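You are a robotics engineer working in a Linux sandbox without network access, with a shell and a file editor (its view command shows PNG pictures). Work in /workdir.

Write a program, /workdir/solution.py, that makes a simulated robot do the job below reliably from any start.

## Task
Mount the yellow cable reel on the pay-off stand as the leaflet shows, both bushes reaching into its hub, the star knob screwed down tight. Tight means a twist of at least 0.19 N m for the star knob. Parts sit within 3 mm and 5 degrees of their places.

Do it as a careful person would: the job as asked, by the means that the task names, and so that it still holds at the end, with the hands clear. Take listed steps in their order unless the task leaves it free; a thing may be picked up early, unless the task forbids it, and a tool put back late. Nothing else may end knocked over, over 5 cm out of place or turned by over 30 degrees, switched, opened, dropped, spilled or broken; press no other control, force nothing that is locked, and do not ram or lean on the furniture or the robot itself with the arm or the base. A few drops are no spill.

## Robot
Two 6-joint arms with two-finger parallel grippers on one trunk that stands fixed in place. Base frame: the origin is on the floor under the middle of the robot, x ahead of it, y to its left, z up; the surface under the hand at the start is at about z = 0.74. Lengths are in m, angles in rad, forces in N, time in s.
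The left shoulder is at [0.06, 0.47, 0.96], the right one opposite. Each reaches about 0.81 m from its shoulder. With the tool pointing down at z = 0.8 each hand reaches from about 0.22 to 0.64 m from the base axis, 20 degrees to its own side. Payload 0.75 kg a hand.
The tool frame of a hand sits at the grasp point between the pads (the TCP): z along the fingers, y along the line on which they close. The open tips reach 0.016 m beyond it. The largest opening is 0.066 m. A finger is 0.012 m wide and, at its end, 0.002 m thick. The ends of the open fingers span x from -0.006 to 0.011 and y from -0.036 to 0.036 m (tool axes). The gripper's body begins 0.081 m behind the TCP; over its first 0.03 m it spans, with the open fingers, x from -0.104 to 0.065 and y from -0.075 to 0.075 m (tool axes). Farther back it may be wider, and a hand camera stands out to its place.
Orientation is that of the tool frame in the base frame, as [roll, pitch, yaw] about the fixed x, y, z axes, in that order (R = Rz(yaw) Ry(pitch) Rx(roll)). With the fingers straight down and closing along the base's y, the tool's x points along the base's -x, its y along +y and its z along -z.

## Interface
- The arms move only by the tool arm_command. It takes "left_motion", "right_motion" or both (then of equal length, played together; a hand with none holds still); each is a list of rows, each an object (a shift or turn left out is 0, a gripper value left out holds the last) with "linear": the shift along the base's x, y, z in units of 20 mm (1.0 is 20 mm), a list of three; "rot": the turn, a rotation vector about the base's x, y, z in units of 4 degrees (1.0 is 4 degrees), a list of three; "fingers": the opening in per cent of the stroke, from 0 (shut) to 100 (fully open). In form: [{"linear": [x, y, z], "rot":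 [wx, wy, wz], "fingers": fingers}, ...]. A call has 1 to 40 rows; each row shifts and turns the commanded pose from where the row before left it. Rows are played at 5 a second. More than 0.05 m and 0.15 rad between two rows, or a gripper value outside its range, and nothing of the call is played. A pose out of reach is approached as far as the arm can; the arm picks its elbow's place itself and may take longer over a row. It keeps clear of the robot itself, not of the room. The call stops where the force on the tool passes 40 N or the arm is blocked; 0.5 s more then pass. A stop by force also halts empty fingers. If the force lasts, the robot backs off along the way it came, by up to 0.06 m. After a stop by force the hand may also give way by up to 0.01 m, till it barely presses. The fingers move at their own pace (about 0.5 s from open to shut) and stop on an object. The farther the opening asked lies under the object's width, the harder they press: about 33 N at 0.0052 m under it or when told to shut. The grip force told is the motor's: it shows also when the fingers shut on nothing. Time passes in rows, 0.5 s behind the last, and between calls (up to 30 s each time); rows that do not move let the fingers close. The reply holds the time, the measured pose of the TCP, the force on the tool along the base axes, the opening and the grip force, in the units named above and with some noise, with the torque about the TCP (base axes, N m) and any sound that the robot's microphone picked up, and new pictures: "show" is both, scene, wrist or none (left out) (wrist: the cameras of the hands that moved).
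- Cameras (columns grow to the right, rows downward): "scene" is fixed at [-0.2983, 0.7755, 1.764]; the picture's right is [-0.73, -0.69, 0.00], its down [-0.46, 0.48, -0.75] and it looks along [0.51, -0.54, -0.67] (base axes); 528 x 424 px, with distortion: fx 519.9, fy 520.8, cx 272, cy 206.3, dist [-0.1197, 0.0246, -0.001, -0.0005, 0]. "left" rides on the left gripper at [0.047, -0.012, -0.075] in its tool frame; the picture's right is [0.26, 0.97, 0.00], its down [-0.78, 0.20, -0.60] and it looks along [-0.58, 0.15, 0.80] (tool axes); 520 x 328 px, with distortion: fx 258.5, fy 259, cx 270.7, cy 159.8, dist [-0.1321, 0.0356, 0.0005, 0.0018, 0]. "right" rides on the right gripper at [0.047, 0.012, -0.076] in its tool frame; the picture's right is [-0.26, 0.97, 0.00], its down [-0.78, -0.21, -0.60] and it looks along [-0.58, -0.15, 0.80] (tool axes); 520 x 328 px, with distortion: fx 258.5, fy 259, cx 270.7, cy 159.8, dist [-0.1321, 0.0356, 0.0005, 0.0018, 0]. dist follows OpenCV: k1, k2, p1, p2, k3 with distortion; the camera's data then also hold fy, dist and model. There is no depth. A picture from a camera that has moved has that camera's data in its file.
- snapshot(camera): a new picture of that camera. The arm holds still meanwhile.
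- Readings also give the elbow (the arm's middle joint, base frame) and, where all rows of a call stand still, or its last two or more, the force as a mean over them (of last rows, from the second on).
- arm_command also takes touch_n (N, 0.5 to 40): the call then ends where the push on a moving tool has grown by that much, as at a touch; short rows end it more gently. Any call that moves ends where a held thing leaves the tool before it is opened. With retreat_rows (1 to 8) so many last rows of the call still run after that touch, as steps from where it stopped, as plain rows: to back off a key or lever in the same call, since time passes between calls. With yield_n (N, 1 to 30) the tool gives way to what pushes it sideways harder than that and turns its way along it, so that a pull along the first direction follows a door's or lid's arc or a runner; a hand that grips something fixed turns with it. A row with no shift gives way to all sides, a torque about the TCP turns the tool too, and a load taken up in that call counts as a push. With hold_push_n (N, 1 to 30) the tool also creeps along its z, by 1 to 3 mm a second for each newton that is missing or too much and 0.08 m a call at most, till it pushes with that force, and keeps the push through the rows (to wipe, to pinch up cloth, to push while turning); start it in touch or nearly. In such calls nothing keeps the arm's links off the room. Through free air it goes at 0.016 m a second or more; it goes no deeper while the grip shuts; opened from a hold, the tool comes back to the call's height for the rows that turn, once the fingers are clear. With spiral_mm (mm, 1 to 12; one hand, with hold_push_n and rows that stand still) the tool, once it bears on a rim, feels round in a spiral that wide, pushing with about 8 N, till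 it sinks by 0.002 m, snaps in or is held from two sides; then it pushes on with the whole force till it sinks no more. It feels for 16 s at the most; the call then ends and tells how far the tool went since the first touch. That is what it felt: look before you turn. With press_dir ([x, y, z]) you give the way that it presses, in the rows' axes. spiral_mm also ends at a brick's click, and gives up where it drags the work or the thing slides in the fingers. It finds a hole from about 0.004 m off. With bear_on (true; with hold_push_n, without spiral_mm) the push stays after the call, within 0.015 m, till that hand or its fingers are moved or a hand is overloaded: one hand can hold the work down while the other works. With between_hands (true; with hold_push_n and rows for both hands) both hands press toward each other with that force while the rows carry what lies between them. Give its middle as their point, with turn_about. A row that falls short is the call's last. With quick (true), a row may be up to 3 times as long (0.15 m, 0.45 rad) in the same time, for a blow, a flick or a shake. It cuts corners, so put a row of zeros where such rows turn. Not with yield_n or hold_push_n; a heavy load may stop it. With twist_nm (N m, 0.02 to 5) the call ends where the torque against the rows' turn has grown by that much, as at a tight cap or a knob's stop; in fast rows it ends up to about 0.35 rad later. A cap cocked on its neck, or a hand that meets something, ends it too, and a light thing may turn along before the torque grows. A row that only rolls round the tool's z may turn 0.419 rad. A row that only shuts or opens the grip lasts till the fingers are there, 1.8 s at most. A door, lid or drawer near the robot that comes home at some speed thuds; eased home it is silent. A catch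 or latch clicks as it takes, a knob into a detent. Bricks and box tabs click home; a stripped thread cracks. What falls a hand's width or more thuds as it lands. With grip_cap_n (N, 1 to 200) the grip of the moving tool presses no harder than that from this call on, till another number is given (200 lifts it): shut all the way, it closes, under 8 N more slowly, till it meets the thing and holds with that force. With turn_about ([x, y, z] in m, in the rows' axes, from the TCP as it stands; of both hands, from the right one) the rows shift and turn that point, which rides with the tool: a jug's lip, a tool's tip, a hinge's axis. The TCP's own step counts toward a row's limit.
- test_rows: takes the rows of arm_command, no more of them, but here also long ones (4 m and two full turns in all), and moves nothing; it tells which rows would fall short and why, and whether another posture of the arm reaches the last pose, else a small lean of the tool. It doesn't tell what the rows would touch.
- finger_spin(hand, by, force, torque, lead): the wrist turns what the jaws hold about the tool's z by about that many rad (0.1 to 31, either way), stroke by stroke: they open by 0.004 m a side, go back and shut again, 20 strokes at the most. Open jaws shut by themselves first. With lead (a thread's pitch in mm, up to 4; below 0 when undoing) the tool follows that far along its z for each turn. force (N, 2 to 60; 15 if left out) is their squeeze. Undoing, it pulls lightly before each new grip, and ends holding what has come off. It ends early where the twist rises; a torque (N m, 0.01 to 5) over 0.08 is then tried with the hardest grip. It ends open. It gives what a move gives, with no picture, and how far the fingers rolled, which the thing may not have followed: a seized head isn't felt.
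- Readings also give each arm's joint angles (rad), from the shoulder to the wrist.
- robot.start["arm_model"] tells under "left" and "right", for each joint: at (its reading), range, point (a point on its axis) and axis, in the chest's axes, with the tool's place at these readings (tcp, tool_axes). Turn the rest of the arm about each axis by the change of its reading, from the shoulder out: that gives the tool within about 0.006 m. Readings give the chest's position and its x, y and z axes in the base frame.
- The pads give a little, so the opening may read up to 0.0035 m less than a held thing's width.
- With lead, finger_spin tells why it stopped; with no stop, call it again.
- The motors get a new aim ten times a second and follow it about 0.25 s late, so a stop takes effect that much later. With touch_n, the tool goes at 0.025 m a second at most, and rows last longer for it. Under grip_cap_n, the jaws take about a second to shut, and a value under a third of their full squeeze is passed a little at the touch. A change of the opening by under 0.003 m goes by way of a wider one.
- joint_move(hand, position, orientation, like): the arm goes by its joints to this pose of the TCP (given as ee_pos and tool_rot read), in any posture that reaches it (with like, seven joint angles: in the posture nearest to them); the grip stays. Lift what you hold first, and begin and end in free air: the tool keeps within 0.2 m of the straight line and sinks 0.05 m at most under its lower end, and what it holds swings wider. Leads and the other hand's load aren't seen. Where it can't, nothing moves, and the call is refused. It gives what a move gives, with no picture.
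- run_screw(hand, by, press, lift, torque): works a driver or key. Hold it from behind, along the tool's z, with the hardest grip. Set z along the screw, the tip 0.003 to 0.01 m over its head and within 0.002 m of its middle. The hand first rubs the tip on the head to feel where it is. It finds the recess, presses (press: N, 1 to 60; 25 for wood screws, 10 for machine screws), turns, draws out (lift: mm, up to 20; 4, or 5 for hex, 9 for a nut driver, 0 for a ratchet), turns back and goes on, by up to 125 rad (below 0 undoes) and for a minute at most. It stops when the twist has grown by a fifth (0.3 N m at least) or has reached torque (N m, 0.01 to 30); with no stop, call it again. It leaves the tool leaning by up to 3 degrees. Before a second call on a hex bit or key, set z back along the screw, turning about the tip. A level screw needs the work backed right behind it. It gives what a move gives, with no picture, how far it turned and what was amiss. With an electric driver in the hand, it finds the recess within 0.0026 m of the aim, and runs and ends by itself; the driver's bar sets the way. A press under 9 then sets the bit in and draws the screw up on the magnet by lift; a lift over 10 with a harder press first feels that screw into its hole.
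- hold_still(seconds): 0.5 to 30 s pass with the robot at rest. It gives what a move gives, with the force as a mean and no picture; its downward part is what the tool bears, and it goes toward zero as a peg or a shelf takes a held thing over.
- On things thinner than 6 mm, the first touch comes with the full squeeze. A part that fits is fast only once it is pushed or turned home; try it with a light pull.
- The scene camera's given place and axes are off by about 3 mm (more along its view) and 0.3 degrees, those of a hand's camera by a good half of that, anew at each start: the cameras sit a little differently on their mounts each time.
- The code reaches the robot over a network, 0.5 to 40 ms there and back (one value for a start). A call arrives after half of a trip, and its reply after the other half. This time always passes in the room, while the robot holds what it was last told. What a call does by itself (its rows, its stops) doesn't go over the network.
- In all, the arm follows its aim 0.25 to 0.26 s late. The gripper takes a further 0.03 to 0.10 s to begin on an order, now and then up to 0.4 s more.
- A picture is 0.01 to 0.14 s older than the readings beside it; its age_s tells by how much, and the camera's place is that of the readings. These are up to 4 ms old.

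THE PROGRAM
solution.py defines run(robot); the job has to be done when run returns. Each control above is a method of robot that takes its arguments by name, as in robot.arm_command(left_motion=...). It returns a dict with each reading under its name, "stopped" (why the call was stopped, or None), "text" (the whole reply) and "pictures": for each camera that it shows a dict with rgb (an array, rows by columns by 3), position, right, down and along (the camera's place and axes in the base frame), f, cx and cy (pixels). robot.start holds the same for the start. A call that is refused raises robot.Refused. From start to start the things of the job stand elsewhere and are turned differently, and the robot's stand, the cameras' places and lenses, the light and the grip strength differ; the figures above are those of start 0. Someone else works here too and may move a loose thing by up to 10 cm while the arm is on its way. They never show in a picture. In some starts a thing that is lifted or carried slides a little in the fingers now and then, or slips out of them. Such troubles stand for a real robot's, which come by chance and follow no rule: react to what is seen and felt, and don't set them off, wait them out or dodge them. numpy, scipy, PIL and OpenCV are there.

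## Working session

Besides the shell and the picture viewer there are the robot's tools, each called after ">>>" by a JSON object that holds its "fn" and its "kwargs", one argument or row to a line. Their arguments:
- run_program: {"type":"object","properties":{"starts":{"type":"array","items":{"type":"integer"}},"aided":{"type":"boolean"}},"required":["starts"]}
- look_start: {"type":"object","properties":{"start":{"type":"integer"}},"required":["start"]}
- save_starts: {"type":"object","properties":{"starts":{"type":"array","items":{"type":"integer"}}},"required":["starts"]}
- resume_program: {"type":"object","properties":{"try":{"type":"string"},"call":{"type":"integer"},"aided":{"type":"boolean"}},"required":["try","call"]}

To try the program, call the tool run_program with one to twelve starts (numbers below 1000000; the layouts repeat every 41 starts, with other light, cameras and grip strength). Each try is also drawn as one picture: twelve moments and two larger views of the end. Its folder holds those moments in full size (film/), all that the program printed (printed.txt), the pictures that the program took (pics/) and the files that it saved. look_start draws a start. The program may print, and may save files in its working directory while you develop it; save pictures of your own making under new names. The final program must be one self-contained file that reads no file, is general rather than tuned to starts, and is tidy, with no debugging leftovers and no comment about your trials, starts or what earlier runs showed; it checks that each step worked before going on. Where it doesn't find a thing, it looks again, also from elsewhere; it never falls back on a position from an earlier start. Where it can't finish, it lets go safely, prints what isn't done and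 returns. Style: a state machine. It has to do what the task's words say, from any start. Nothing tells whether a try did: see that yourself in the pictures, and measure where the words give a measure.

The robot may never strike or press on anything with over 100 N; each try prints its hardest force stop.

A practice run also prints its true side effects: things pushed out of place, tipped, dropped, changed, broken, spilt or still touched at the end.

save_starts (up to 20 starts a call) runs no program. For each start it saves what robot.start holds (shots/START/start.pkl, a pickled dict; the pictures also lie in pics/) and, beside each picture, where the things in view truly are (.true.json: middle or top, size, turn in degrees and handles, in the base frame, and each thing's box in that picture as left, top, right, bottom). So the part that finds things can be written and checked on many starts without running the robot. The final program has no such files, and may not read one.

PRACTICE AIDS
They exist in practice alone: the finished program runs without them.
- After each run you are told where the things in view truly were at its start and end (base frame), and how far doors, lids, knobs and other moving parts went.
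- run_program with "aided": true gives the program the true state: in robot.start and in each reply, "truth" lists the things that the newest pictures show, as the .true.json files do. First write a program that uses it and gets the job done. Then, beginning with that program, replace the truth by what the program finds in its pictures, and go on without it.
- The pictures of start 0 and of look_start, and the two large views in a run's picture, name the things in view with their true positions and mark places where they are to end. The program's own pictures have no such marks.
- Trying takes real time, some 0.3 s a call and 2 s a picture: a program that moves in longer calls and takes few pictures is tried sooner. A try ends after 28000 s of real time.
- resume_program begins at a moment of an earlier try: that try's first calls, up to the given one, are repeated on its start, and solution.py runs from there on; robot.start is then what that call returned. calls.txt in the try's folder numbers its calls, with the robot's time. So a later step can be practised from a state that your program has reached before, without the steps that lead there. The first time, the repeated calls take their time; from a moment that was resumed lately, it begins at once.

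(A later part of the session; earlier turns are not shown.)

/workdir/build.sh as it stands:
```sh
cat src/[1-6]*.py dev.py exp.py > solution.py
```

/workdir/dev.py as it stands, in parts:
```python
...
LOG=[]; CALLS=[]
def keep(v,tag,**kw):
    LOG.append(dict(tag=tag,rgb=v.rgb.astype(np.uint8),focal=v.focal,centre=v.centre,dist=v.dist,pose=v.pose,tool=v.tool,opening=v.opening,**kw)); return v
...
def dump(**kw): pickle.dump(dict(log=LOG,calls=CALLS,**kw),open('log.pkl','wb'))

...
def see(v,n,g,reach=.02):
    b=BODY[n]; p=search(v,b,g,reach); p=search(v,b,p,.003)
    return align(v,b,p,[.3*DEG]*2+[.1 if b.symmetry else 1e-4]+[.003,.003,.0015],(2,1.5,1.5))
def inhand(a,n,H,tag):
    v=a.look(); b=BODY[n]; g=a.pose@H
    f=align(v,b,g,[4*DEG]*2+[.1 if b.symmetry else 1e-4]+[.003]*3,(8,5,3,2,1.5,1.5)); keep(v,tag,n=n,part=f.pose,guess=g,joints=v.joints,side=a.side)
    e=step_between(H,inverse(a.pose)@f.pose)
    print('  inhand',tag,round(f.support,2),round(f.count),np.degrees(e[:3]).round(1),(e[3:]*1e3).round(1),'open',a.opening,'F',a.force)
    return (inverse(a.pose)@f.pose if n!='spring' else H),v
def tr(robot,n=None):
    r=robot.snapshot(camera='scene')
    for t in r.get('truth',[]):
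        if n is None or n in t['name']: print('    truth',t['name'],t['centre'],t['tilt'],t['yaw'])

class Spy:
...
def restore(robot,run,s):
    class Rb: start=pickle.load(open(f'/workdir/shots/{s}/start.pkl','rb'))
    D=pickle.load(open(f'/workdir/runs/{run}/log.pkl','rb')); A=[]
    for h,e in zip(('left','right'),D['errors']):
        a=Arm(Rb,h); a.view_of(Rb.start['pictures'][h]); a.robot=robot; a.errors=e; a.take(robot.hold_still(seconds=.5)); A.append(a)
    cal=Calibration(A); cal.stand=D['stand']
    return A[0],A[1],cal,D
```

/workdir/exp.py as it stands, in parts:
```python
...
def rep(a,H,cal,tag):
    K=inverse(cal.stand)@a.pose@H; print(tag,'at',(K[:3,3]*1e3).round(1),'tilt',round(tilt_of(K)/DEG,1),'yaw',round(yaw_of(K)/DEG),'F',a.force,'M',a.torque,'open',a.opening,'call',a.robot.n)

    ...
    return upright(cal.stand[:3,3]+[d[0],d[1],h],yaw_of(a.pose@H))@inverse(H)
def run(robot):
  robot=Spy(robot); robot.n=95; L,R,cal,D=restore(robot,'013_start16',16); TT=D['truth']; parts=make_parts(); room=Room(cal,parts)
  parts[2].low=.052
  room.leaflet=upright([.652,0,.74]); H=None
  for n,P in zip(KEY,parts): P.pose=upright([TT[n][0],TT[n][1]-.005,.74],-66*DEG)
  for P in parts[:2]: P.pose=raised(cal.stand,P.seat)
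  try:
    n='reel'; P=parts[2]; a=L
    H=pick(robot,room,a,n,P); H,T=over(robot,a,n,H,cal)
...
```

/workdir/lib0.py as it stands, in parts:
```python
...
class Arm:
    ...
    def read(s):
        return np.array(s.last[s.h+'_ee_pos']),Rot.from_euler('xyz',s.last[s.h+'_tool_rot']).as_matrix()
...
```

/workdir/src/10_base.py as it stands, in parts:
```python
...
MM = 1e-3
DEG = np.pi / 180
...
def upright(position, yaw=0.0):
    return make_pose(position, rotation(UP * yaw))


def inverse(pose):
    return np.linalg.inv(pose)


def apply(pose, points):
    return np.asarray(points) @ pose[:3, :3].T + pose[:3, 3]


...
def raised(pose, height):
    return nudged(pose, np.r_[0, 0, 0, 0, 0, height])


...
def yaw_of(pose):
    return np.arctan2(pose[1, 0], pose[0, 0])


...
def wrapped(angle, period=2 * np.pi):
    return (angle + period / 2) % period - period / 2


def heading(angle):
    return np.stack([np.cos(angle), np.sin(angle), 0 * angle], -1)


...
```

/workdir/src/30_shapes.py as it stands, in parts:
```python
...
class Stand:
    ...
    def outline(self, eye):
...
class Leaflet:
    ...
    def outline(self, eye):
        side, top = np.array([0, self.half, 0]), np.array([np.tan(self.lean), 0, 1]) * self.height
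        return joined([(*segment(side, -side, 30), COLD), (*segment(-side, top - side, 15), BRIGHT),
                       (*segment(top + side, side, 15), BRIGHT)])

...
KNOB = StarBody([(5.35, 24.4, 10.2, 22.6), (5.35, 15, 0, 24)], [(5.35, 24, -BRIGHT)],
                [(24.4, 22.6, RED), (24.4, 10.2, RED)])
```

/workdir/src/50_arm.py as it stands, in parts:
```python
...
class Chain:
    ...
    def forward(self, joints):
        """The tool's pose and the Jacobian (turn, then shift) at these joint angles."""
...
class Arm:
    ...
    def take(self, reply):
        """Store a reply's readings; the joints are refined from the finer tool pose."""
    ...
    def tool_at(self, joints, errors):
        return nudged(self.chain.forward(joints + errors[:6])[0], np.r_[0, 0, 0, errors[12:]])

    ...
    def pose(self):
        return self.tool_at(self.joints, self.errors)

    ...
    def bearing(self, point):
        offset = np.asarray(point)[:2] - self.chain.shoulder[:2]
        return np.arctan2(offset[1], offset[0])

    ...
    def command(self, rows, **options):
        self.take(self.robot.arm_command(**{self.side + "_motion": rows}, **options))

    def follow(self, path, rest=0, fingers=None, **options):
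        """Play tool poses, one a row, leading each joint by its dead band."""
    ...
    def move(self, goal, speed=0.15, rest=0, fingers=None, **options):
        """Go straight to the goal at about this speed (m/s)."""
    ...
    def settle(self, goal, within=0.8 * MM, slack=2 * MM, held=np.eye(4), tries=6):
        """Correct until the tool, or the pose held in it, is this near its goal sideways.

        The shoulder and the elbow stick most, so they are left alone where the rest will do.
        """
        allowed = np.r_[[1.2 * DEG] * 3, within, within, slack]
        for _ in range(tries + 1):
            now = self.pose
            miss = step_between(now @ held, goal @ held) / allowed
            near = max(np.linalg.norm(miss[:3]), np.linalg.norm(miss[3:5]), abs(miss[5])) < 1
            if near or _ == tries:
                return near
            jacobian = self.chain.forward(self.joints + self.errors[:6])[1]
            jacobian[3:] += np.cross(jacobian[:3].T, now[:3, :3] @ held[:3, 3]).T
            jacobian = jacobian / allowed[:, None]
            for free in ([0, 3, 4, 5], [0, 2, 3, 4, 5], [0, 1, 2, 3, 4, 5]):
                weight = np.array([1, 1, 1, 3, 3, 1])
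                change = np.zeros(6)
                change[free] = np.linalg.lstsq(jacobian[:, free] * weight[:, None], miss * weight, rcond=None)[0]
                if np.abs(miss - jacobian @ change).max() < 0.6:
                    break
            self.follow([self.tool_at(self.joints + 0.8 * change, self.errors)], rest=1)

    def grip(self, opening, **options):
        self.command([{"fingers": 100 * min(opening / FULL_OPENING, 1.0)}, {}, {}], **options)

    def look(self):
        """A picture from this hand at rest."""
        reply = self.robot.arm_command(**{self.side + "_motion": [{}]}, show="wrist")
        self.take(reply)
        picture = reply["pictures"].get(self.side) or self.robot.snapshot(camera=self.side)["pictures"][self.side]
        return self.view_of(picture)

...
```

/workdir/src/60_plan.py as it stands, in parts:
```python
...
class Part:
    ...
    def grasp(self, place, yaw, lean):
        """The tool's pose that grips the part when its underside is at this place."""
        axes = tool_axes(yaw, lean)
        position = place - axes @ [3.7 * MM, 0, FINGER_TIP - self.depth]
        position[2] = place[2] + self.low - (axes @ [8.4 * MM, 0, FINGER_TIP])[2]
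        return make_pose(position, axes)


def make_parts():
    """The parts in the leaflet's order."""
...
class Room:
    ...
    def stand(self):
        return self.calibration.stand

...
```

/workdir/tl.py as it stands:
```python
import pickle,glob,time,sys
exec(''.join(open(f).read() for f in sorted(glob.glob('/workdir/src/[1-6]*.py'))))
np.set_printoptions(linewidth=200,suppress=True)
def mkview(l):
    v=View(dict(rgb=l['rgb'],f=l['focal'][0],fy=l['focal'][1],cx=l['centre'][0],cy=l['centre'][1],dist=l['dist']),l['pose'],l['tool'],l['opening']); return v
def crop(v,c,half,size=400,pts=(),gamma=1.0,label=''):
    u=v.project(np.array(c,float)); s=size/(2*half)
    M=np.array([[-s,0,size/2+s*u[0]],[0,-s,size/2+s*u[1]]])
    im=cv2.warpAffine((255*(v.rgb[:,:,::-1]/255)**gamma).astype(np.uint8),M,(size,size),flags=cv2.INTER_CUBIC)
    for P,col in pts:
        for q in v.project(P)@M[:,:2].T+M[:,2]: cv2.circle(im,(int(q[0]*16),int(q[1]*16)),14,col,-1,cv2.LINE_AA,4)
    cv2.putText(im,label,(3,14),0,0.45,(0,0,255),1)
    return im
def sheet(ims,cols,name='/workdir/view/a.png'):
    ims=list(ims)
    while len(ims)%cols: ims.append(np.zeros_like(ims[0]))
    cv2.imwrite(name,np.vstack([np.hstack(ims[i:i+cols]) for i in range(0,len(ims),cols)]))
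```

View /workdir/view/a.png

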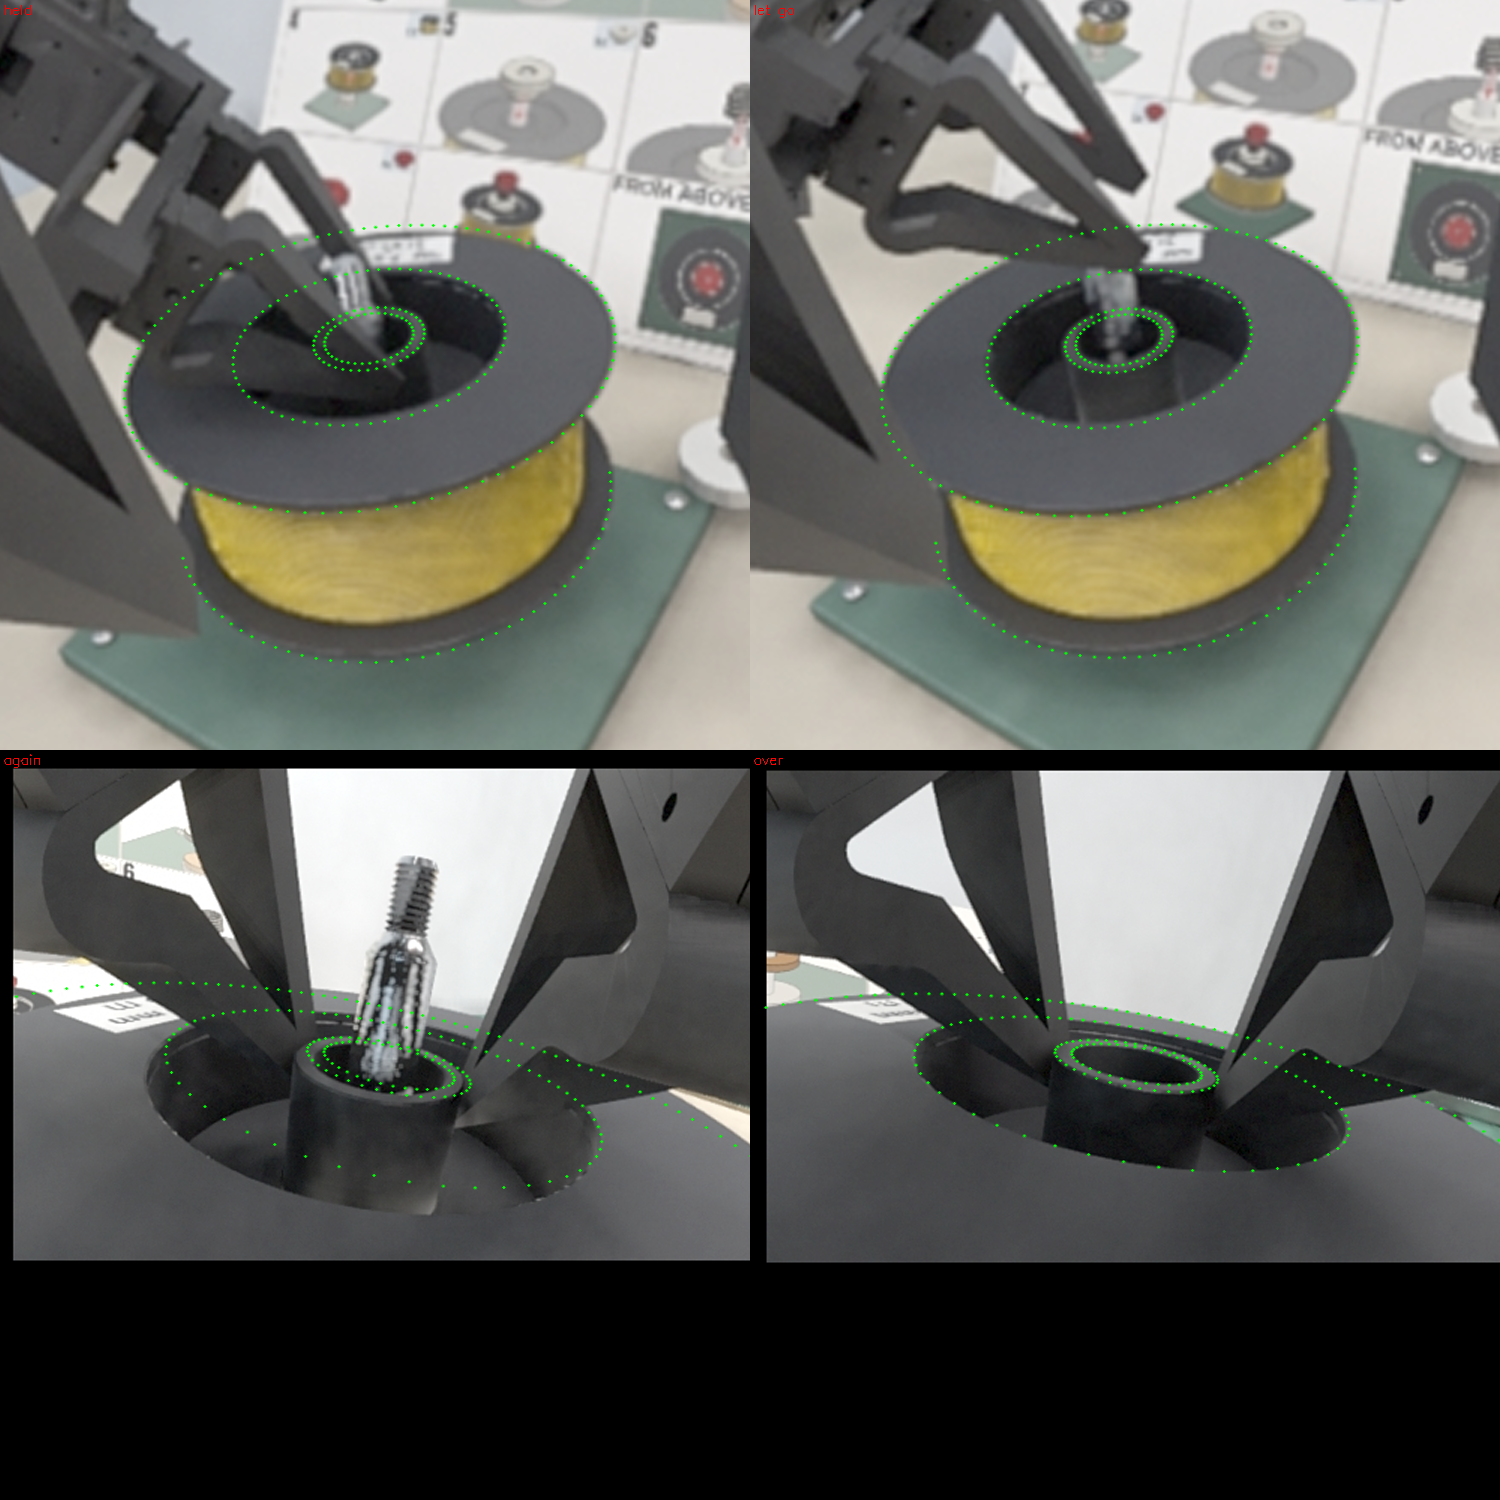

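```bash
cd /workdir; python3 - <<'E'
s=open('src/50_arm.py').read()
s=s.replace("""change, self.errors)], rest=1)
""","""change, self.errors)], rest=1)
            if self.stopped:
                return False
""")
open('src/50_arm.py','w').write(s)
s=open('exp.py').read()
open('exp_reel.py','w').write(s)
s=s[:s.index('def run(robot)')]
s+='''
def kpose(cal,h,yaw,d=(0,0)): return upright(cal.stand[:3,3]+[d[0],d[1],h],yaw)
def run(robot):
  robot=Spy(robot); robot.n=299; L,R,cal,D=restore(robot,'017_start16',16); H=D['H']; a=R
  def r(tag): rep(a,H,cal,tag); tr(robot,'knob')
  try:
    y=yaw_of(a.pose@H)+150*DEG; iH=inverse(H)
    a.move(kpose(cal,.16,y-75*DEG)@iH); a.move(kpose(cal,.16,y)@iH); a.move(kpose(cal,.155,y)@iH,.02); print(a.settle(kpose(cal,.154,y)@iH,.4*MM,1.5*MM,H,10)); r('near')
    for h in (.151,.148,.145):
        a.move(kpose(cal,h,y)@iH,.01,rest=1); r('down %g'%h)
    for k in range(5):
        z=(a.pose@H)[2,3]-.74
        a.follow([kpose(cal,z-.002,y-t*DEG)@iH for t in np.arange(6,61,6)],rest=1); y-=60*DEG; r('turn')
    H,v=inhand(a,'knob',H,'turned'); iH=inverse(H); y=yaw_of(a.pose@H)
    z=(a.pose@H)[2,3]-.74; a.move(kpose(cal,z+.005,y)@iH,.01,rest=2); r('pull')
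    a.move(kpose(cal,z,y)@iH,.01,rest=2); r('back')
    a.grip(.062); r('open'); keep(a.look(),'open')
    x=robot.finger_spin(hand='right',by=12.5,force=15,torque=.3,lead=1.5); a.take(x); print(x['text'][-500:]); r('spin')
    keep(a.look(),'spun')
  except Trouble as e: print('trouble',e)
  finally: dump(stand=cal.stand,truth=D['truth'],errors=[L.errors,R.errors],H=H)
'''
open('exp.py','w').write(s)
E
sh build.sh
```

```text
(no output)
```

>>> {"fn": "resume_program", "kwargs": {
  "try": "017_start16",
  "call": 299,
  "aided": true
}}

```text
start 16: the program ran to its end; ended at 468 s after 43 calls; force stops 17, the hardest at 42 N; side effects: payoff knob is still touched; picture: runs/018_start16/film.png
truly, at the start (base frame, m): cork brake disc middle [0.318, -0.091, 0.744], turned 145.0 degrees; flanged bush middle [0.364, -0.21, 0.752], turned 118.0 degrees; yellow cable reel middle [0.503, 0.22, 0.773], turned 104.0 degrees; flanged bush middle [0.562, -0.182, 0.752], turned -67.0 degrees; brake spring middle [0.42, -0.375, 0.751], turned 136.0 degrees; star knob middle [0.508, -0.278, 0.752], turned -96.0 degrees
truly, at the end (base frame, m): yellow cable reel middle [0.447, -0.08, 0.812], turned 120.0 degrees; flanged bush middle [0.447, -0.08, 0.843], turned -132.0 degrees; brake spring middle [0.448, -0.081, 0.866], turned 165.0 degrees; star knob middle [0.447, -0.08, 0.898], turned 134.0 degrees; pay-off leaflet middle [0.749, 0.003, 0.873], turned -91.0 degrees
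 0.04 -0.18  0.  ] open 0.0481 call 316
    truth star knob [0.448, -0.078, 0.903] 0 75.0
down 0.148 at [  0.5   1.4 150.7] tilt 0.7 yaw 105 F [7.9 8.6 3.1] M [-0.16  0.08  0.05] open 0.0481 call 318
    truth star knob [0.448, -0.078, 0.903] 0 75.0
down 0.145 at [  0.5   1.3 150.5] tilt 0.8 yaw 105 F [-1.7 -1.1  9.2] M [ 0.04 -0.19  0.01] open 0.0481 call 320
    truth star knob [0.448, -0.079, 0.903] 1 75.0
turn at [  1.1  -1.7 150.4] tilt 0.6 yaw 45 F [-4.1 -4.6  7.6] M [-0.06  0.02  0.03] open 0.0481 call 322
    truth star knob [0.448, -0.082, 0.903] 0 15.0
turn at [ -0.   -0.2 145.8] tilt 0.5 yaw -15 F [-6.6 -7.   4.2] M [0.28 0.16 0.04] open 0.0481 call 324
    truth star knob [0.447, -0.08, 0.899] 0 -45.0
turn at [  0.2  -0.6 145.3] tilt 0.7 yaw -75 F [ 0.5 -0.4  9.4] M [0.23 0.29 0.07] open 0.0482 call 326
    truth star knob [0.447, -0.08, 0.898] 0 -105.0
turn at [ -0.3  -1.3 145. ] tilt 0.8 yaw -135 F [-0.7 -1.7  1.4] M [ 0.1  -0.11  0.03] open 0.0478 call 328
    truth star knob [0.447, -0.08, 0.898] 0 -165.0
turn at [ -0.6  -1.  144.7] tilt 0.6 yaw 165 F [4.9 3.6 9.3] M [-0.16  0.4   0.11] open 0.0478 call 330
    truth star knob [0.447, -0.08, 0.898] 0 135.0
  inhand turned 0.9 83 [-0.9  0.9 -0. ] [ 0.9  0.1 -1.4] open 0.0478 F [4.6 3.6 8.8]
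pull at [ -0.4  -0.3 145.9] tilt 0.8 yaw 165 F [-10.1 -10.5   3.9] M [-0.09 -0.65  0.05] open 0.0478 call 333
    truth star knob [0.447, -0.08, 0.898] 0 135.0
back at [ -0.4  -0.1 145.8] tilt 0.4 yaw 165 F [4.6 4.4 5.4] M [-0.45 -0.41  0.02] open 0.0478 call 335
    truth star knob [0.447, -0.08, 0.898] 0 135.0
open at [ -0.6   1.9 145.6] tilt 0.4 yaw 165 F [2.9 4.1 0.4] M [-0.12  0.06  0.01] open 0.062 call 337
    truth star knob [0.447, -0.08, 0.898] 0 135.0
   [stop 340] the arm has no room for the strokes
   [340] {'fingers rolled': 0.052, 'strokes': 3}
 [0.4429, -0.081, 0.9149]
right_tool_rot: [-3.026, 0.0, 0.827]
right_ft_force: [10.3, 9.4, 1.9]
right_torque: [-0.1, 0.12, 0.14]
right_gripper_width: 0.0481
right_finger_force: 12.3
right_joint angles: [0.752, 0.75, 0.0, 0.904, 0.115, 1.496, 3.054]
right_elbow: [0.2415, -0.2974, 1.1393]
chest position: [0.0, 0.0, 0.96]
chest axes: [[1.0, 0.0, 0.0], [0.0, 1.0, 0.0], [0.0, 0.0, 1.0]]
stops so far: 18, the hardest at 42 N
fingers rolled: 0.052
strokes: 3
stopped: the arm has no room for the strokes
spin at [  1.1   2.1 147.2] tilt 0.4 yaw 142 F [10.3  9.4  1.9] M [-0.1   0.12  0.14] open 0.0481 call 340
    truth star knob [0.447, -0.08, 0.898] 0 134.0
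```

```bash
cd /workdir; head -30 runs/018_start16/printed.txt | cut -c1-130
```

```text
False
near at [ -0.7  -0.4 152.9] tilt 0.3 yaw 105 F [ 0.6  1.2 -2.1] M [-0.07  0.04  0.01] open 0.0481 call 314
    truth star knob [0.447, -0.08, 0.905] 0 75.0
down 0.151 at [  0.2   1.2 150.6] tilt 0.2 yaw 105 F [-7.5 -8.  -0.9] M [ 0.04 -0.18  0.  ] open 0.0481 call 316
    truth star knob [0.448, -0.078, 0.903] 0 75.0
down 0.148 at [  0.5   1.4 150.7] tilt 0.7 yaw 105 F [7.9 8.6 3.1] M [-0.16  0.08  0.05] open 0.0481 call 318
    truth star knob [0.448, -0.078, 0.903] 0 75.0
down 0.145 at [  0.5   1.3 150.5] tilt 0.8 yaw 105 F [-1.7 -1.1  9.2] M [ 0.04 -0.19  0.01] open 0.0481 call 320
    truth star knob [0.448, -0.079, 0.903] 1 75.0
turn at [  1.1  -1.7 150.4] tilt 0.6 yaw 45 F [-4.1 -4.6  7.6] M [-0.06  0.02  0.03] open 0.0481 call 322
    truth star knob [0.448, -0.082, 0.903] 0 15.0
turn at [ -0.   -0.2 145.8] tilt 0.5 yaw -15 F [-6.6 -7.   4.2] M [0.28 0.16 0.04] open 0.0481 call 324
    truth star knob [0.447, -0.08, 0.899] 0 -45.0
turn at [  0.2  -0.6 145.3] tilt 0.7 yaw -75 F [ 0.5 -0.4  9.4] M [0.23 0.29 0.07] open 0.0482 call 326
    truth star knob [0.447, -0.08, 0.898] 0 -105.0
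turn at [ -0.3  -1.3 145. ] tilt 0.8 yaw -135 F [-0.7 -1.7  1.4] M [ 0.1  -0.11  0.03] open 0.0478 call 328
    truth star knob [0.447, -0.08, 0.898] 0 -165.0
turn at [ -0.6  -1.  144.7] tilt 0.6 yaw 165 F [4.9 3.6 9.3] M [-0.16  0.4   0.11] open 0.0478 call 330
    truth star knob [0.447, -0.08, 0.898] 0 135.0
  inhand turned 0.9 83 [-0.9  0.9 -0. ] [ 0.9  0.1 -1.4] open 0.0478 F [4.6 3.6 8.8]
pull at [ -0.4  -0.3 145.9] tilt 0.8 yaw 165 F [-10.1 -10.5   3.9] M [-0.09 -0.65  0.05] open 0.0478 call 333
    truth star knob [0.447, -0.08, 0.898] 0 135.0
back at [ -0.4  -0.1 145.8] tilt 0.4 yaw 165 F [4.6 4.4 5.4] M [-0.45 -0.41  0.02] open 0.0478 call 335
    truth star knob [0.447, -0.08, 0.898] 0 135.0
open at [ -0.6   1.9 145.6] tilt 0.4 yaw 165 F [2.9 4.1 0.4] M [-0.12  0.06  0.01] open 0.062 call 337
    truth star knob [0.447, -0.08, 0.898] 0 135.0
   [stop 340] the arm has no room for the strokes
   [340] {'fingers rolled': 0.052, 'strokes': 3}
 [0.4429, -0.081, 0.9149]
right_tool_rot: [-3.026, 0.0, 0.827]
```

```bash
cd /workdir; python3 - <<'E'
s=open('exp.py').read()
s=s[:s.index('def run(robot)')]
s+='''
def sway(a,H,shifts,turns):
    """tool poses that shift the held origin by waist and wrist only, and turn it about the vertical"""
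    J=a.chain.forward(a.joints+a.errors[:6])[1]; now=a.pose
    J[3:]+=np.cross(J[:3].T,now[:3,:3]@H[:3,3]).T
    M=np.linalg.inv(J[3:5][:,[0,4]]); out=[]
    for d,t in zip(shifts,turns):
        q=a.joints.copy(); q[[0,4]]+=M@d; K=a.tool_at(q,a.errors)@H
        out.append(K@upright([0,0,0],t)@inverse(H))
    return out
def run(robot):
  robot=Spy(robot); robot.n=299; L,R,cal,D=restore(robot,'017_start16',16); H=D['H']; a=R
  def r(tag): rep(a,H,cal,tag)
  def z(): return (a.pose@H)[2,3]-.74
  try:
   for lean in (0,30):
    y=yaw_of(a.pose@H); iH=inverse(H)
    for mode in 'ABC':
      for ang in (0,90,180,270):
        d=heading(ang*DEG+a.bearing(cal.stand[:3,3]))[:2]*.002
        a.move(kpose(cal,.158,y)@iH,.03); a.settle(kpose(cal,.154,y,d)@iH,.7*MM,2*MM,H,3); c=(a.pose@H)[:2,3]-cal.stand[:2,3]; t0=robot.r.hold_still(seconds=.5)['t']
        if mode=='A':
            a.command([{}]*5,hold_push_n=6,spiral_mm=5,press_dir=[0,0,-1])
        else:
            a.command([{}]*5,hold_push_n=3,press_dir=[0,0,-1]); r('   touch')
            for k in range(2):
                if z()<.1485: break
                u=np.linspace(0,1,38)[1:]; rad=.0035*(np.sqrt(u) if k==0 else np.sqrt(1-u)); off=cal.stand[:2,3]+d-(a.pose@H)[:2,3]
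                sh=heading(u*8*np.pi)[:,:2]*rad[:,None]+off*np.minimum(u*6,1)[:,None]
                a.follow(sway(a,H,sh,(np.sin(u*2*np.pi*2)*25*DEG if mode=='C' else u*0)),rest=2,hold_push_n=3,press_dir=[0,0,-1])
                if k==0: r('   first')
        r('%s lean %d ang %d from %s %s'%(mode,lean,ang,(c*1e3).round(1),'IN' if z()<.1485 else 'no'))
        if z()<.1485: a.move(kpose(cal,z(),yaw_of(a.pose@H)+25*DEG)@iH,.05)
        a.move(kpose(cal,.162,y+15*DEG)@iH,.03,touch_n=20)
        if z()<.152: a.move(kpose(cal,z(),y+45*DEG)@iH,.05);a.move(kpose(cal,.162,y+45*DEG)@iH,.03,touch_n=20); r('second lift')
      H,v=inhand(a,'knob',H,'check'); iH=inverse(H); y=yaw_of(a.pose@H)
    if lean==0:
        for k in range(6):
            a.move(kpose(cal,.158,y)@iH,.03); a.settle(kpose(cal,.154,y)@iH,.5*MM,2*MM,H,5); a.command([{}]*5,hold_push_n=3,press_dir=[0,0,-1])
            if z()>.1485: a.command([{}]*5,hold_push_n=6,spiral_mm=5,press_dir=[0,0,-1])
            r('park')
            if z()<.1485: break
        K=kpose(cal,z(),y); a.grip(.062); G=make_parts()[5].grasp(K[:3,3],a.bearing(K[:3,3]),30*DEG); a.move(raised(G,.003)); a.settle(G); a.grip(0); H=inverse(a.pose)@K
        a.move(raised(a.pose,.016),.03); H,v=inhand(a,'knob',H,'leaned'); r('leaned'); tr(robot,'knob')
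  except Trouble as e: print('trouble',e)
  finally: dump(stand=cal.stand,truth=D['truth'],errors=[L.errors,R.errors],H=H)
'''
open('exp.py','w').write(s)
E
sh build.sh
```

```text
(no output)
```

>>> {"fn": "resume_program", "kwargs": {
  "try": "017_start16",
  "call": 299,
  "aided": true
}}

```text
start 16: the program crashed; ended at 590 s after 82 calls; force stops 0; side effects: payoff knob is still touched; picture: runs/019_start16/film.png
truly, at the start (base frame, m): cork brake disc middle [0.318, -0.091, 0.744], turned 145.0 degrees; flanged bush middle [0.364, -0.21, 0.752], turned 118.0 degrees; yellow cable reel middle [0.503, 0.22, 0.773], turned 104.0 degrees; flanged bush middle [0.562, -0.182, 0.752], turned -67.0 degrees; brake spring middle [0.42, -0.375, 0.751], turned 136.0 degrees; star knob middle [0.508, -0.278, 0.752], turned -96.0 degrees
truly, at the end (base frame, m): yellow cable reel middle [0.447, -0.08, 0.812], turned 120.0 degrees; flanged bush middle [0.447, -0.08, 0.843], turned -132.0 degrees; brake spring middle [0.447, -0.08, 0.866], turned 168.0 degrees; star knob middle [0.454, -0.089, 0.903], turned -47.0 degrees; pay-off leaflet middle [0.749, 0.003, 0.873], turned -91.0 degrees
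 [-2.  -1.8  5.1] M [ 0.04 -0.14 -0.02] open 0.0459 call 344
second lift at [ -0.3  -1.3 162.8] tilt 0.6 yaw 0 F [-4.1 -3.  -3.3] M [ 0.11 -0.15  0.01] open 0.0458 call 347
   touch at [  0.8   0.9 152.9] tilt 0.7 yaw -44 F [2.3 2.  2.1] M [-0.12  0.1   0.  ] open 0.0458 call 352
   first at [  2.8   1.4 150.6] tilt 1.9 yaw -44 F [-2.6 -2.7  7.4] M [-0.06 -0.03  0.02] open 0.0458 call 353
B lean 0 ang 180 from [-0.4  0.2] no at [ -1.9  -1.5 150.4] tilt 0.6 yaw -44 F [-3.4 -3.2  5.2] M [ 0.04 -0.09  0.01] open 0.0457 call 354
second lift at [ -3.6   1.7 155.9] tilt 0.8 yaw 1 F [ 0.5  0.2 -3. ] M [ 0.19 -0.08  0.01] open 0.0457 call 357
   touch at [  3.1  -0.6 150.6] tilt 1.1 yaw -44 F [6.6 5.8 8.9] M [-0.21  0.23 -0.01] open 0.0457 call 362
   first at [  3.2   0.1 150.1] tilt 1.7 yaw -44 F [2.3 1.4 7.8] M [-0.19  0.15  0.02] open 0.0448 call 363
B lean 0 ang 270 from [ 2.2 -1.5] no at [  2.2  -1.6 150.1] tilt 1.2 yaw -44 F [1.5 0.8 9.3] M [-0.2   0.19  0.  ] open 0.0447 call 364
second lift at [ -5.2   1.9 152.1] tilt 0.9 yaw 1 F [-7.2 -8.7 -2.7] M [ 0.18 -0.07 -0.03] open 0.0445 call 367
  inhand check 0.04 3 [ 0.7  0.3 -0.1] [-0.9  2.   0.8] open 0.0445 F [-8.4 -7.7 -2.2]
   touch at [  1.6   1.6 148.7] tilt 0.3 yaw 1 F [3.1 3.9 8.7] M [-0.24  0.04 -0.01] open 0.0441 call 371
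Traceback (most recent call last):
  File "solution.py", line 1029, in run
    a.follow(sway(a,H,sh,(np.sin(u*2*np.pi*2)*25*DEG if mode=='C' else u*0)),rest=2,hold_push_n=3,press_dir=[0,0,-1])
    ~~~~~~~~^^^^^^^^^^^^^^^^^^^^^^^^^^^^^^^^^^^^^^^^^^^^^^^^^^^^^^^^^^^^^^^^^^^^^^^^^^^^^^^^^^^^^^^^^^^^^^^^^^^^^^^^^
  File "solution.py", line 675, in follow
    self.command(rows + [{}] * rest, **options)
    ~~~~~~~~~~~~^^^^^^^^^^^^^^^^^^^^^^^^^^^^^^^
  File "solution.py", line 656, in command
    self.take(self.robot.arm_command(**{self.side + "_motion": rows}, **options))
              ~~~~~~~~~~~~~~~~~~~~~~^^^^^^^^^^^^^^^^^^^^^^^^^^^^^^^^^^^^^^^^^^^^
  File "solution.py", line 930, in call
    x=getattr(s.r,k)(**kw); s.n+=1
Refused: row 37 steps farther than a row can; nothing moved
```

```bash
cd /workdir; cat runs/019_start16/printed.txt | sed 's/ M \[.*//' | cut -c1-130
```

```text
   [stop 306] stopped in row 5 (right hand): it sank and bears again, or is held from two sides; the commanded pose is now the mea
   [306] {'the right tool went since the first touch': [-0.0029, -0.0041, -0.0043]}
A lean 0 ang 0 from [1.4 1.9] IN at [  0.2  -0.3 146.5] tilt 2.3 yaw -44 F [-6.5 -7.  -5.7]
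   [313] {'the right tool went since the first touch': [0.0008, 0.0065, -0.0001]}
A lean 0 ang 90 from [-1.   3.4] no at [ -0.6   9.6 150. ] tilt 1.8 yaw -46 F [ -6.8 -10.7   7.8]
   [stop 319] stopped in row 5 (right hand): it sank and bears again, or is held from two sides; the commanded pose is now the mea
   [319] {'the right tool went since the first touch': [0.0012, -0.0004, -0.0044]}
A lean 0 ang 180 from [-1.8 -0.8] IN at [ -0.3  -0.5 146.3] tilt 0.5 yaw -45 F [-6.  -5.6 -4.9]
   [stop 326] stopped in row 5 (right hand): it sank and bears again, or is held from two sides; the commanded pose is now the mea
   [326] {'the right tool went since the first touch': [-0.0003, 0.0023, -0.0047]}
A lean 0 ang 270 from [ 0.5 -2.5] IN at [  0.6  -0.2 145.6] tilt 0.6 yaw -45 F [6.4 5.5 7.6]
  inhand check 0.85 80 [ 0.7  0.2 14.9] [-0.6 -0.2 -0.4] open 0.0464 F [-1.1 -2.3 -3.6]
   touch at [  2.    1.7 150.9] tilt 0.5 yaw -45 F [-1.3 -1.   4.1]
   first at [ -0.1  -0.6 146. ] tilt 0.4 yaw -45 F [-10.9 -10.9   4.4]
B lean 0 ang 0 from [1.9 1.7] IN at [ -0.1  -0.6 146. ] tilt 0.4 yaw -45 F [-10.9 -10.9   4.4]
   touch at [ -0.9   0.9 150.5] tilt 0.8 yaw -44 F [7.7 7.8 5. ]
   first at [  1.5   2.3 150.5] tilt 2.4 yaw -44 F [-1.4 -1.5  7.5]
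B lean 0 ang 90 from [-1.6  0.1] no at [ -1.2   2.2 150.6] tilt 2.2 yaw -44 F [-2.  -1.8  5.1]
second lift at [ -0.3  -1.3 162.8] tilt 0.6 yaw 0 F [-4.1 -3.  -3.3]
   touch at [  0.8   0.9 152.9] tilt 0.7 yaw -44 F [2.3 2.  2.1]
   first at [  2.8   1.4 150.6] tilt 1.9 yaw -44 F [-2.6 -2.7  7.4]
B lean 0 ang 180 from [-0.4  0.2] no at [ -1.9  -1.5 150.4] tilt 0.6 yaw -44 F [-3.4 -3.2  5.2]
second lift at [ -3.6   1.7 155.9] tilt 0.8 yaw 1 F [ 0.5  0.2 -3. ]
   touch at [  3.1  -0.6 150.6] tilt 1.1 yaw -44 F [6.6 5.8 8.9]
   first at [  3.2   0.1 150.1] tilt 1.7 yaw -44 F [2.3 1.4 7.8]
B lean 0 ang 270 from [ 2.2 -1.5] no at [  2.2  -1.6 150.1] tilt 1.2 yaw -44 F [1.5 0.8 9.3]
second lift at [ -5.2   1.9 152.1] tilt 0.9 yaw 1 F [-7.2 -8.7 -2.7]
  inhand check 0.04 3 [ 0.7  0.3 -0.1] [-0.9  2.   0.8] open 0.0445 F [-8.4 -7.7 -2.2]
   touch at [  1.6   1.6 148.7] tilt 0.3 yaw 1 F [3.1 3.9 8.7]
Traceback (most recent call last):
  File "solution.py", line 1029, in run
    a.follow(sway(a,H,sh,(np.sin(u*2*np.pi*2)*25*DEG if mode=='C' else u*0)),rest=2,hold_push_n=3,press_dir=[0,0,-1])
    ~~~~~~~~^^^^^^^^^^^^^^^^^^^^^^^^^^^^^^^^^^^^^^^^^^^^^^^^^^^^^^^^^^^^^^^^^^^^^^^^^^^^^^^^^^^^^^^^^^^^^^^^^^^^^^^^^
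  File "solution.py", line 675, in follow
    self.command(rows + [{}] * rest, **options)
    ~~~~~~~~~~~~^^^^^^^^^^^^^^^^^^^^^^^^^^^^^^^
  File "solution.py", line 656, in command
    self.take(self.robot.arm_command(**{self.side + "_motion": rows}, **options))
              ~~~~~~~~~~~~~~~~~~~~~~^^^^^^^^^^^^^^^^^^^^^^^^^^^^^^^^^^^^^^^^^^^^
  File "solution.py", line 930, in call
    x=getattr(s.r,k)(**kw); s.n+=1
Refused: row 37 steps farther than a row can; nothing moved
```

```bash
cd /workdir; cat > t9.py <<'E'
from tl import *
D=pickle.load(open('runs/019_start16/log.pkl','rb')); ims=[]
for l in D['log']:
    v=mkview(l); P=l['part']; pts=apply(P,KNOB.outline(apply(inverse(P),v.eye))[0])
    ims.append(crop(v,apply(P,[0,0,.012]),110,600,[(pts,(0,255,0))],.7,l['tag']))
sheet(ims,2)
for i,(k,kw,x) in enumerate(D['calls']): print(300+i,'S' if 'spiral_mm' in kw else 'P' if 'hold_push_n' in kw else '',x['right_gripper_width'],x['right_finger_force'],end=' | ')
E
python3 t9.py
```

```text
300  0.0481 32.5 | 301  0.0481 31.9 | 302  0.0481 32.4 | 303  0.0481 32.3 | 304  0.0481 31.9 | 305  0.0481 32.1 | 306 S 0.0481 31.7 | 307  0.0481 31.8 | 308  0.0481 31.9 | 309  0.0481 31.9 | 310  0.0481 31.9 | 311  0.0481 31.9 | 312  0.0481 31.6 | 313 S 0.0481 32.1 | 314  0.0481 32.1 | 315  0.0481 31.5 | 316  0.0481 31.9 | 317  0.0481 32.0 | 318  0.0481 32.0 | 319 S 0.0481 31.7 | 320  0.0481 31.5 | 321  0.0481 32.0 | 322  0.0481 31.6 | 323  0.0481 31.9 | 324  0.0481 31.8 | 325  0.0481 32.2 | 326 S 0.0481 32.0 | 327  0.0464 27.6 | 328  0.0464 27.1 | 329  0.0464 27.7 | 330  0.0464 27.2 | 331  0.0464 27.2 | 332  0.0464 27.5 | 333  0.0464 27.2 | 334 P 0.0464 27.0 | 335 P 0.0464 27.4 | 336  0.0463 26.7 | 337  0.046 26.4 | 338  0.046 26.4 | 339  0.046 26.7 | 340  0.046 25.9 | 341  0.046 26.8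 | 342 P 0.046 26.3 | 343 P 0.0459 31.8 | 344 P 0.0459 31.7 | 345  0.0459 31.4 | 346  0.0458 31.8 | 347  0.0458 31.4 | 348  0.0458 31.6 | 349  0.0458 31.3 | 350  0.0458 31.6 | 351  0.0458 31.1 | 352 P 0.0458 31.3 | 353 P 0.0458 31.5 | 354 P 0.0457 30.9 | 355  0.0457 31.3 | 356  0.0457 31.2 | 357  0.0457 31.2 | 358  0.0457 31.2 | 359  0.0457 30.5 | 360  0.0457 30.7 | 361  0.0457 31.2 | 362 P 0.0457 31.8 | 363 P 0.0448 28.6 | 364 P 0.0447 28.0 | 365  0.0445 27.7 | 366  0.0445 27.2 | 367  0.0445 27.6 | 368  0.0445 27.9 | 369  0.0441 27.0 | 370  0.0441 27.4 | 371 P 0.0441 27.2 | 
```

View /workdir/view/a.png

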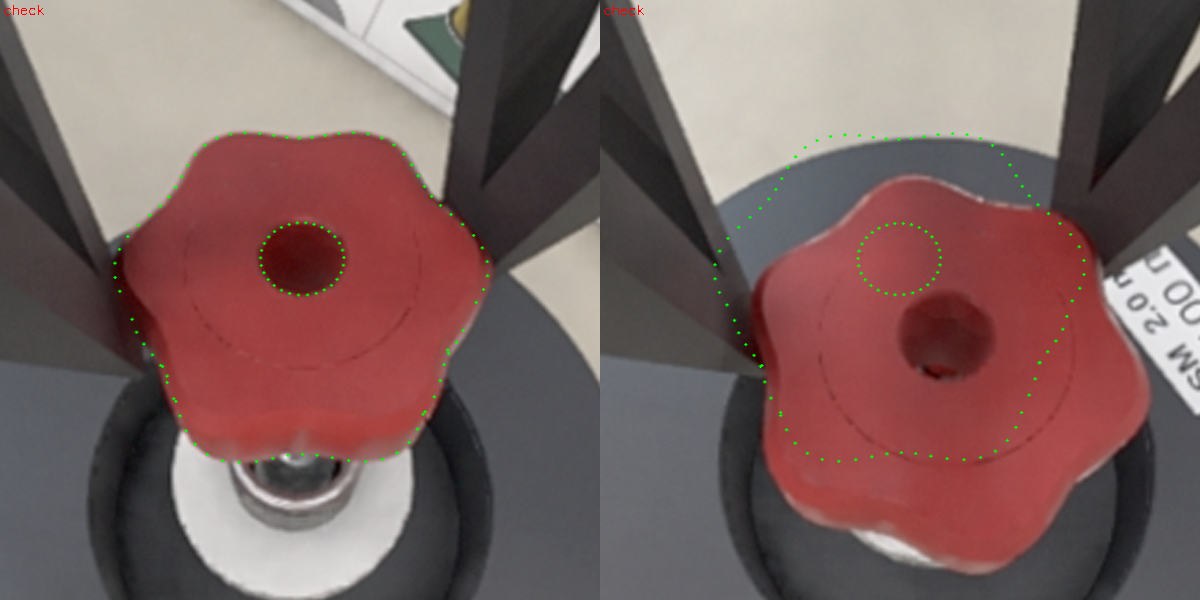

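```bash
cd /workdir; python3 - <<'E'
s=open('exp.py').read()
s=s[:s.index('def run(robot)')]
s+='''
def run(robot):
  robot=Spy(robot); robot.n=299; L,R,cal,D=restore(robot,'017_start16',16); H=D['H']; a=R; P=make_parts()[5]; B=a.bearing(cal.stand[:3,3])
  def r(tag): rep(a,H,cal,tag)
  def z(): return (a.pose@H)[2,3]-.74
  def attempt(y,d):
        iH=inverse(H)
        for _ in range(3):
            a.move(kpose(cal,.158,y)@iH,.03,rest=1)
            if z()>.154: break
        a.settle(kpose(cal,.154,y,d)@iH,.7*MM,2*MM,H,3); c=(a.pose@H)[:2,3]-cal.stand[:2,3]
        a.command([{}]*5,hold_push_n=6,spiral_mm=4,press_dir=[0,0,-1]); r('from %s %s'%((c*1e3).round(1),'IN' if z()<.1485 else 'no'))
        return z()<.1485
  try:
    y=yaw_of(a.pose@H)
    for k in range(5):
        if attempt(y,(0,0)): break
    K=kpose(cal,z(),y); a.grip(.062); yaw=B+wrapped(y+15*DEG-B,30*DEG); G=P.grasp(K[:3,3],yaw,30*DEG); a.move(raised(G,.008)); a.settle(G); 
    v=a.look(); f=see(v,'knob',K,.005); keep(v,'free',part=f.pose); print('knob',(f.position-K[:3,3])*1e3,(yaw_of(f.pose)-y)/DEG,f.support); tr(robot,'knob')
    a.grip(0); H=inverse(a.pose)@K; r('gripped')
    a.move(raised(a.pose,.016),.03); H,v=inhand(a,'knob',H,'leaned'); r('leaned'); tr(robot,'knob')
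    for d in ((0,0),(1,1),(-1,-1),(-1,1),(1,-1),(0,0),(0,0),(0,0)):
        y=yaw_of(a.pose@H); ok=attempt(y,np.array(d)*MM); H,v=inhand(a,'knob',H,'after'); tr(robot,'knob'); robot.k=getattr(robot.r,'k',0) if 0 else 0
        if d==(0,0) and ok and len(LOG)>7: break
    y=yaw_of(a.pose@H); h=z(); iH=inverse(H)
    a.follow([kpose(cal,h-.002,y-t*DEG)@iH for t in np.arange(5,46,5)],rest=1); r('started')
    half=45*DEG
    for k in range(34):
        a.grip(.06); h=max(h-.0015/4,.137)
        now=wrapped(yaw_of(a.pose)+np.pi-B)
        path=[P.grasp(cal.stand[:3,3]+[0,0,h],B+t,30*DEG) for t in np.linspace(now,half,14)[1:]]; a.follow(path,rest=1); a.settle(path[-1],1.2*MM,2.5*MM,tries=2)
        a.grip(0); H=inverse(a.pose)@kpose(cal,h,0); w=a.opening; M0=a.torque
        a.follow([P.grasp(cal.stand[:3,3]+[0,0,h],B+t,30*DEG) for t in np.linspace(half,-half,16)[1:]],rest=1,twist_nm=.35)
        print(k,'w',w,a.opening,'turned to',round(wrapped(yaw_of(a.pose)+np.pi-B)/DEG),'F',a.force,'M',a.torque,'Mz tool',(a.torque@a.pose[:3,2]).round(2),robot.n,end=' '); tr(robot,'knob')
  except Trouble as e: print('trouble',e)
  finally: dump(stand=cal.stand,truth=D['truth'],errors=[L.errors,R.errors],H=H)
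'''
open('exp.py','w').write(s)
E
sh build.sh
```

```text
(no output)
```

>>> {"fn": "resume_program", "kwargs": {
  "try": "017_start16",
  "call": 299,
  "aided": true
}}

```text
start 16: the program crashed; ended at 568 s after 76 calls; force stops 0; side effects: none; picture: runs/020_start16/film.png
truly, at the start (base frame, m): cork brake disc middle [0.318, -0.091, 0.744], turned 145.0 degrees; flanged bush middle [0.364, -0.21, 0.752], turned 118.0 degrees; yellow cable reel middle [0.503, 0.22, 0.773], turned 104.0 degrees; flanged bush middle [0.562, -0.182, 0.752], turned -67.0 degrees; brake spring middle [0.42, -0.375, 0.751], turned 136.0 degrees; star knob middle [0.508, -0.278, 0.752], turned -96.0 degrees
truly, at the end (base frame, m): yellow cable reel middle [0.447, -0.08, 0.812], turned 120.0 degrees; flanged bush middle [0.447, -0.08, 0.843], turned -133.0 degrees; brake spring middle [0.447, -0.08, 0.866], turned 166.0 degrees; star knob middle [0.447, -0.08, 0.898], turned 152.0 degrees; pay-off leaflet middle [0.749, 0.003, 0.873], turned -91.0 degrees
   truth star knob [0.452, -0.077, 0.903] 2 -72.0
   [stop 357] stopped in row 5 (right hand): it sank and bears again, or is held from two sides; the commanded pose is now the measured one
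   [357] {'the right tool went since the first touch': [-0.0001, -0.0004, -0.0029]}
from [-0.4 -0.1] no at [  0.1  -0.5 148.7] tilt 0.8 yaw -43 F [-2.8 -1.5  6.3] M [-0.09 -0.07  0.08] open 0.0466 call 357
  inhand after 0.85 74 [-0.1  3.9  0.1] [ 0.9  0.1 -1.2] open 0.0466 F [-1.4 -1.6  5.2]
    truth star knob [0.448, -0.08, 0.9] 5 -72.0
   [stop 364] stopped in row 5 (right hand): it sank and bears again, or is held from two sides; the commanded pose is now the measured one
   [364] {'the right tool went since the first touch': [-0.0025, -0.0043, -0.0042]}
from [-0.2  0.3] IN at [ -1.4  -1.2 147.9] tilt 2.7 yaw -43 F [-2.2 -1.5  4.7] M [-0.11 -0.13  0.  ] open 0.0464 call 364
  inhand after 0.81 66 [ 1.   1.3 -0.2] [ 0.2 -0.3  0.2] open 0.0464 F [-1.5 -1.1  4.1]
    truth star knob [0.447, -0.08, 0.899] 0 -72.0
started at [ -1.6  -0.4 146.5] tilt 1.4 yaw -88 F [-12.7 -14.    9.9] M [0.24 0.21 0.09] open 0.0463 call 367
0 w 0.0478 0.0476 turned to -46 F [-5.3 -8.4 -0.1] M [0.98 0.04 0.07] Mz tool 0.42 372     truth star knob [0.447, -0.08, 0.898] 0 152.0
Traceback (most recent call last):
  File "solution.py", line 1040, in run
    path=[P.grasp(cal.stand[:3,3]+[0,0,h],B+t,30*DEG) for t in np.linspace(now,half,14)[1:]]; a.follow(path,rest=1); a.settle(path[-1],1.2*MM,2.5*MM,tries=2)
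                                                                                              ~~~~~~~~^^^^^^^^^^^^^
  File "solution.py", line 675, in follow
    self.command(rows + [{}] * rest, **options)
    ~~~~~~~~~~~~^^^^^^^^^^^^^^^^^^^^^^^^^^^^^^^
  File "solution.py", line 656, in command
    self.take(self.robot.arm_command(**{self.side + "_motion": rows}, **options))
              ~~~~~~~~~~~~~~~~~~~~~~^^^^^^^^^^^^^^^^^^^^^^^^^^^^^^^^^^^^^^^^^^^^
  File "solution.py", line 930, in call
    x=getattr(s.r,k)(**kw); s.n+=1
Refused: row 1 steps farther than a row can; nothing moved
```

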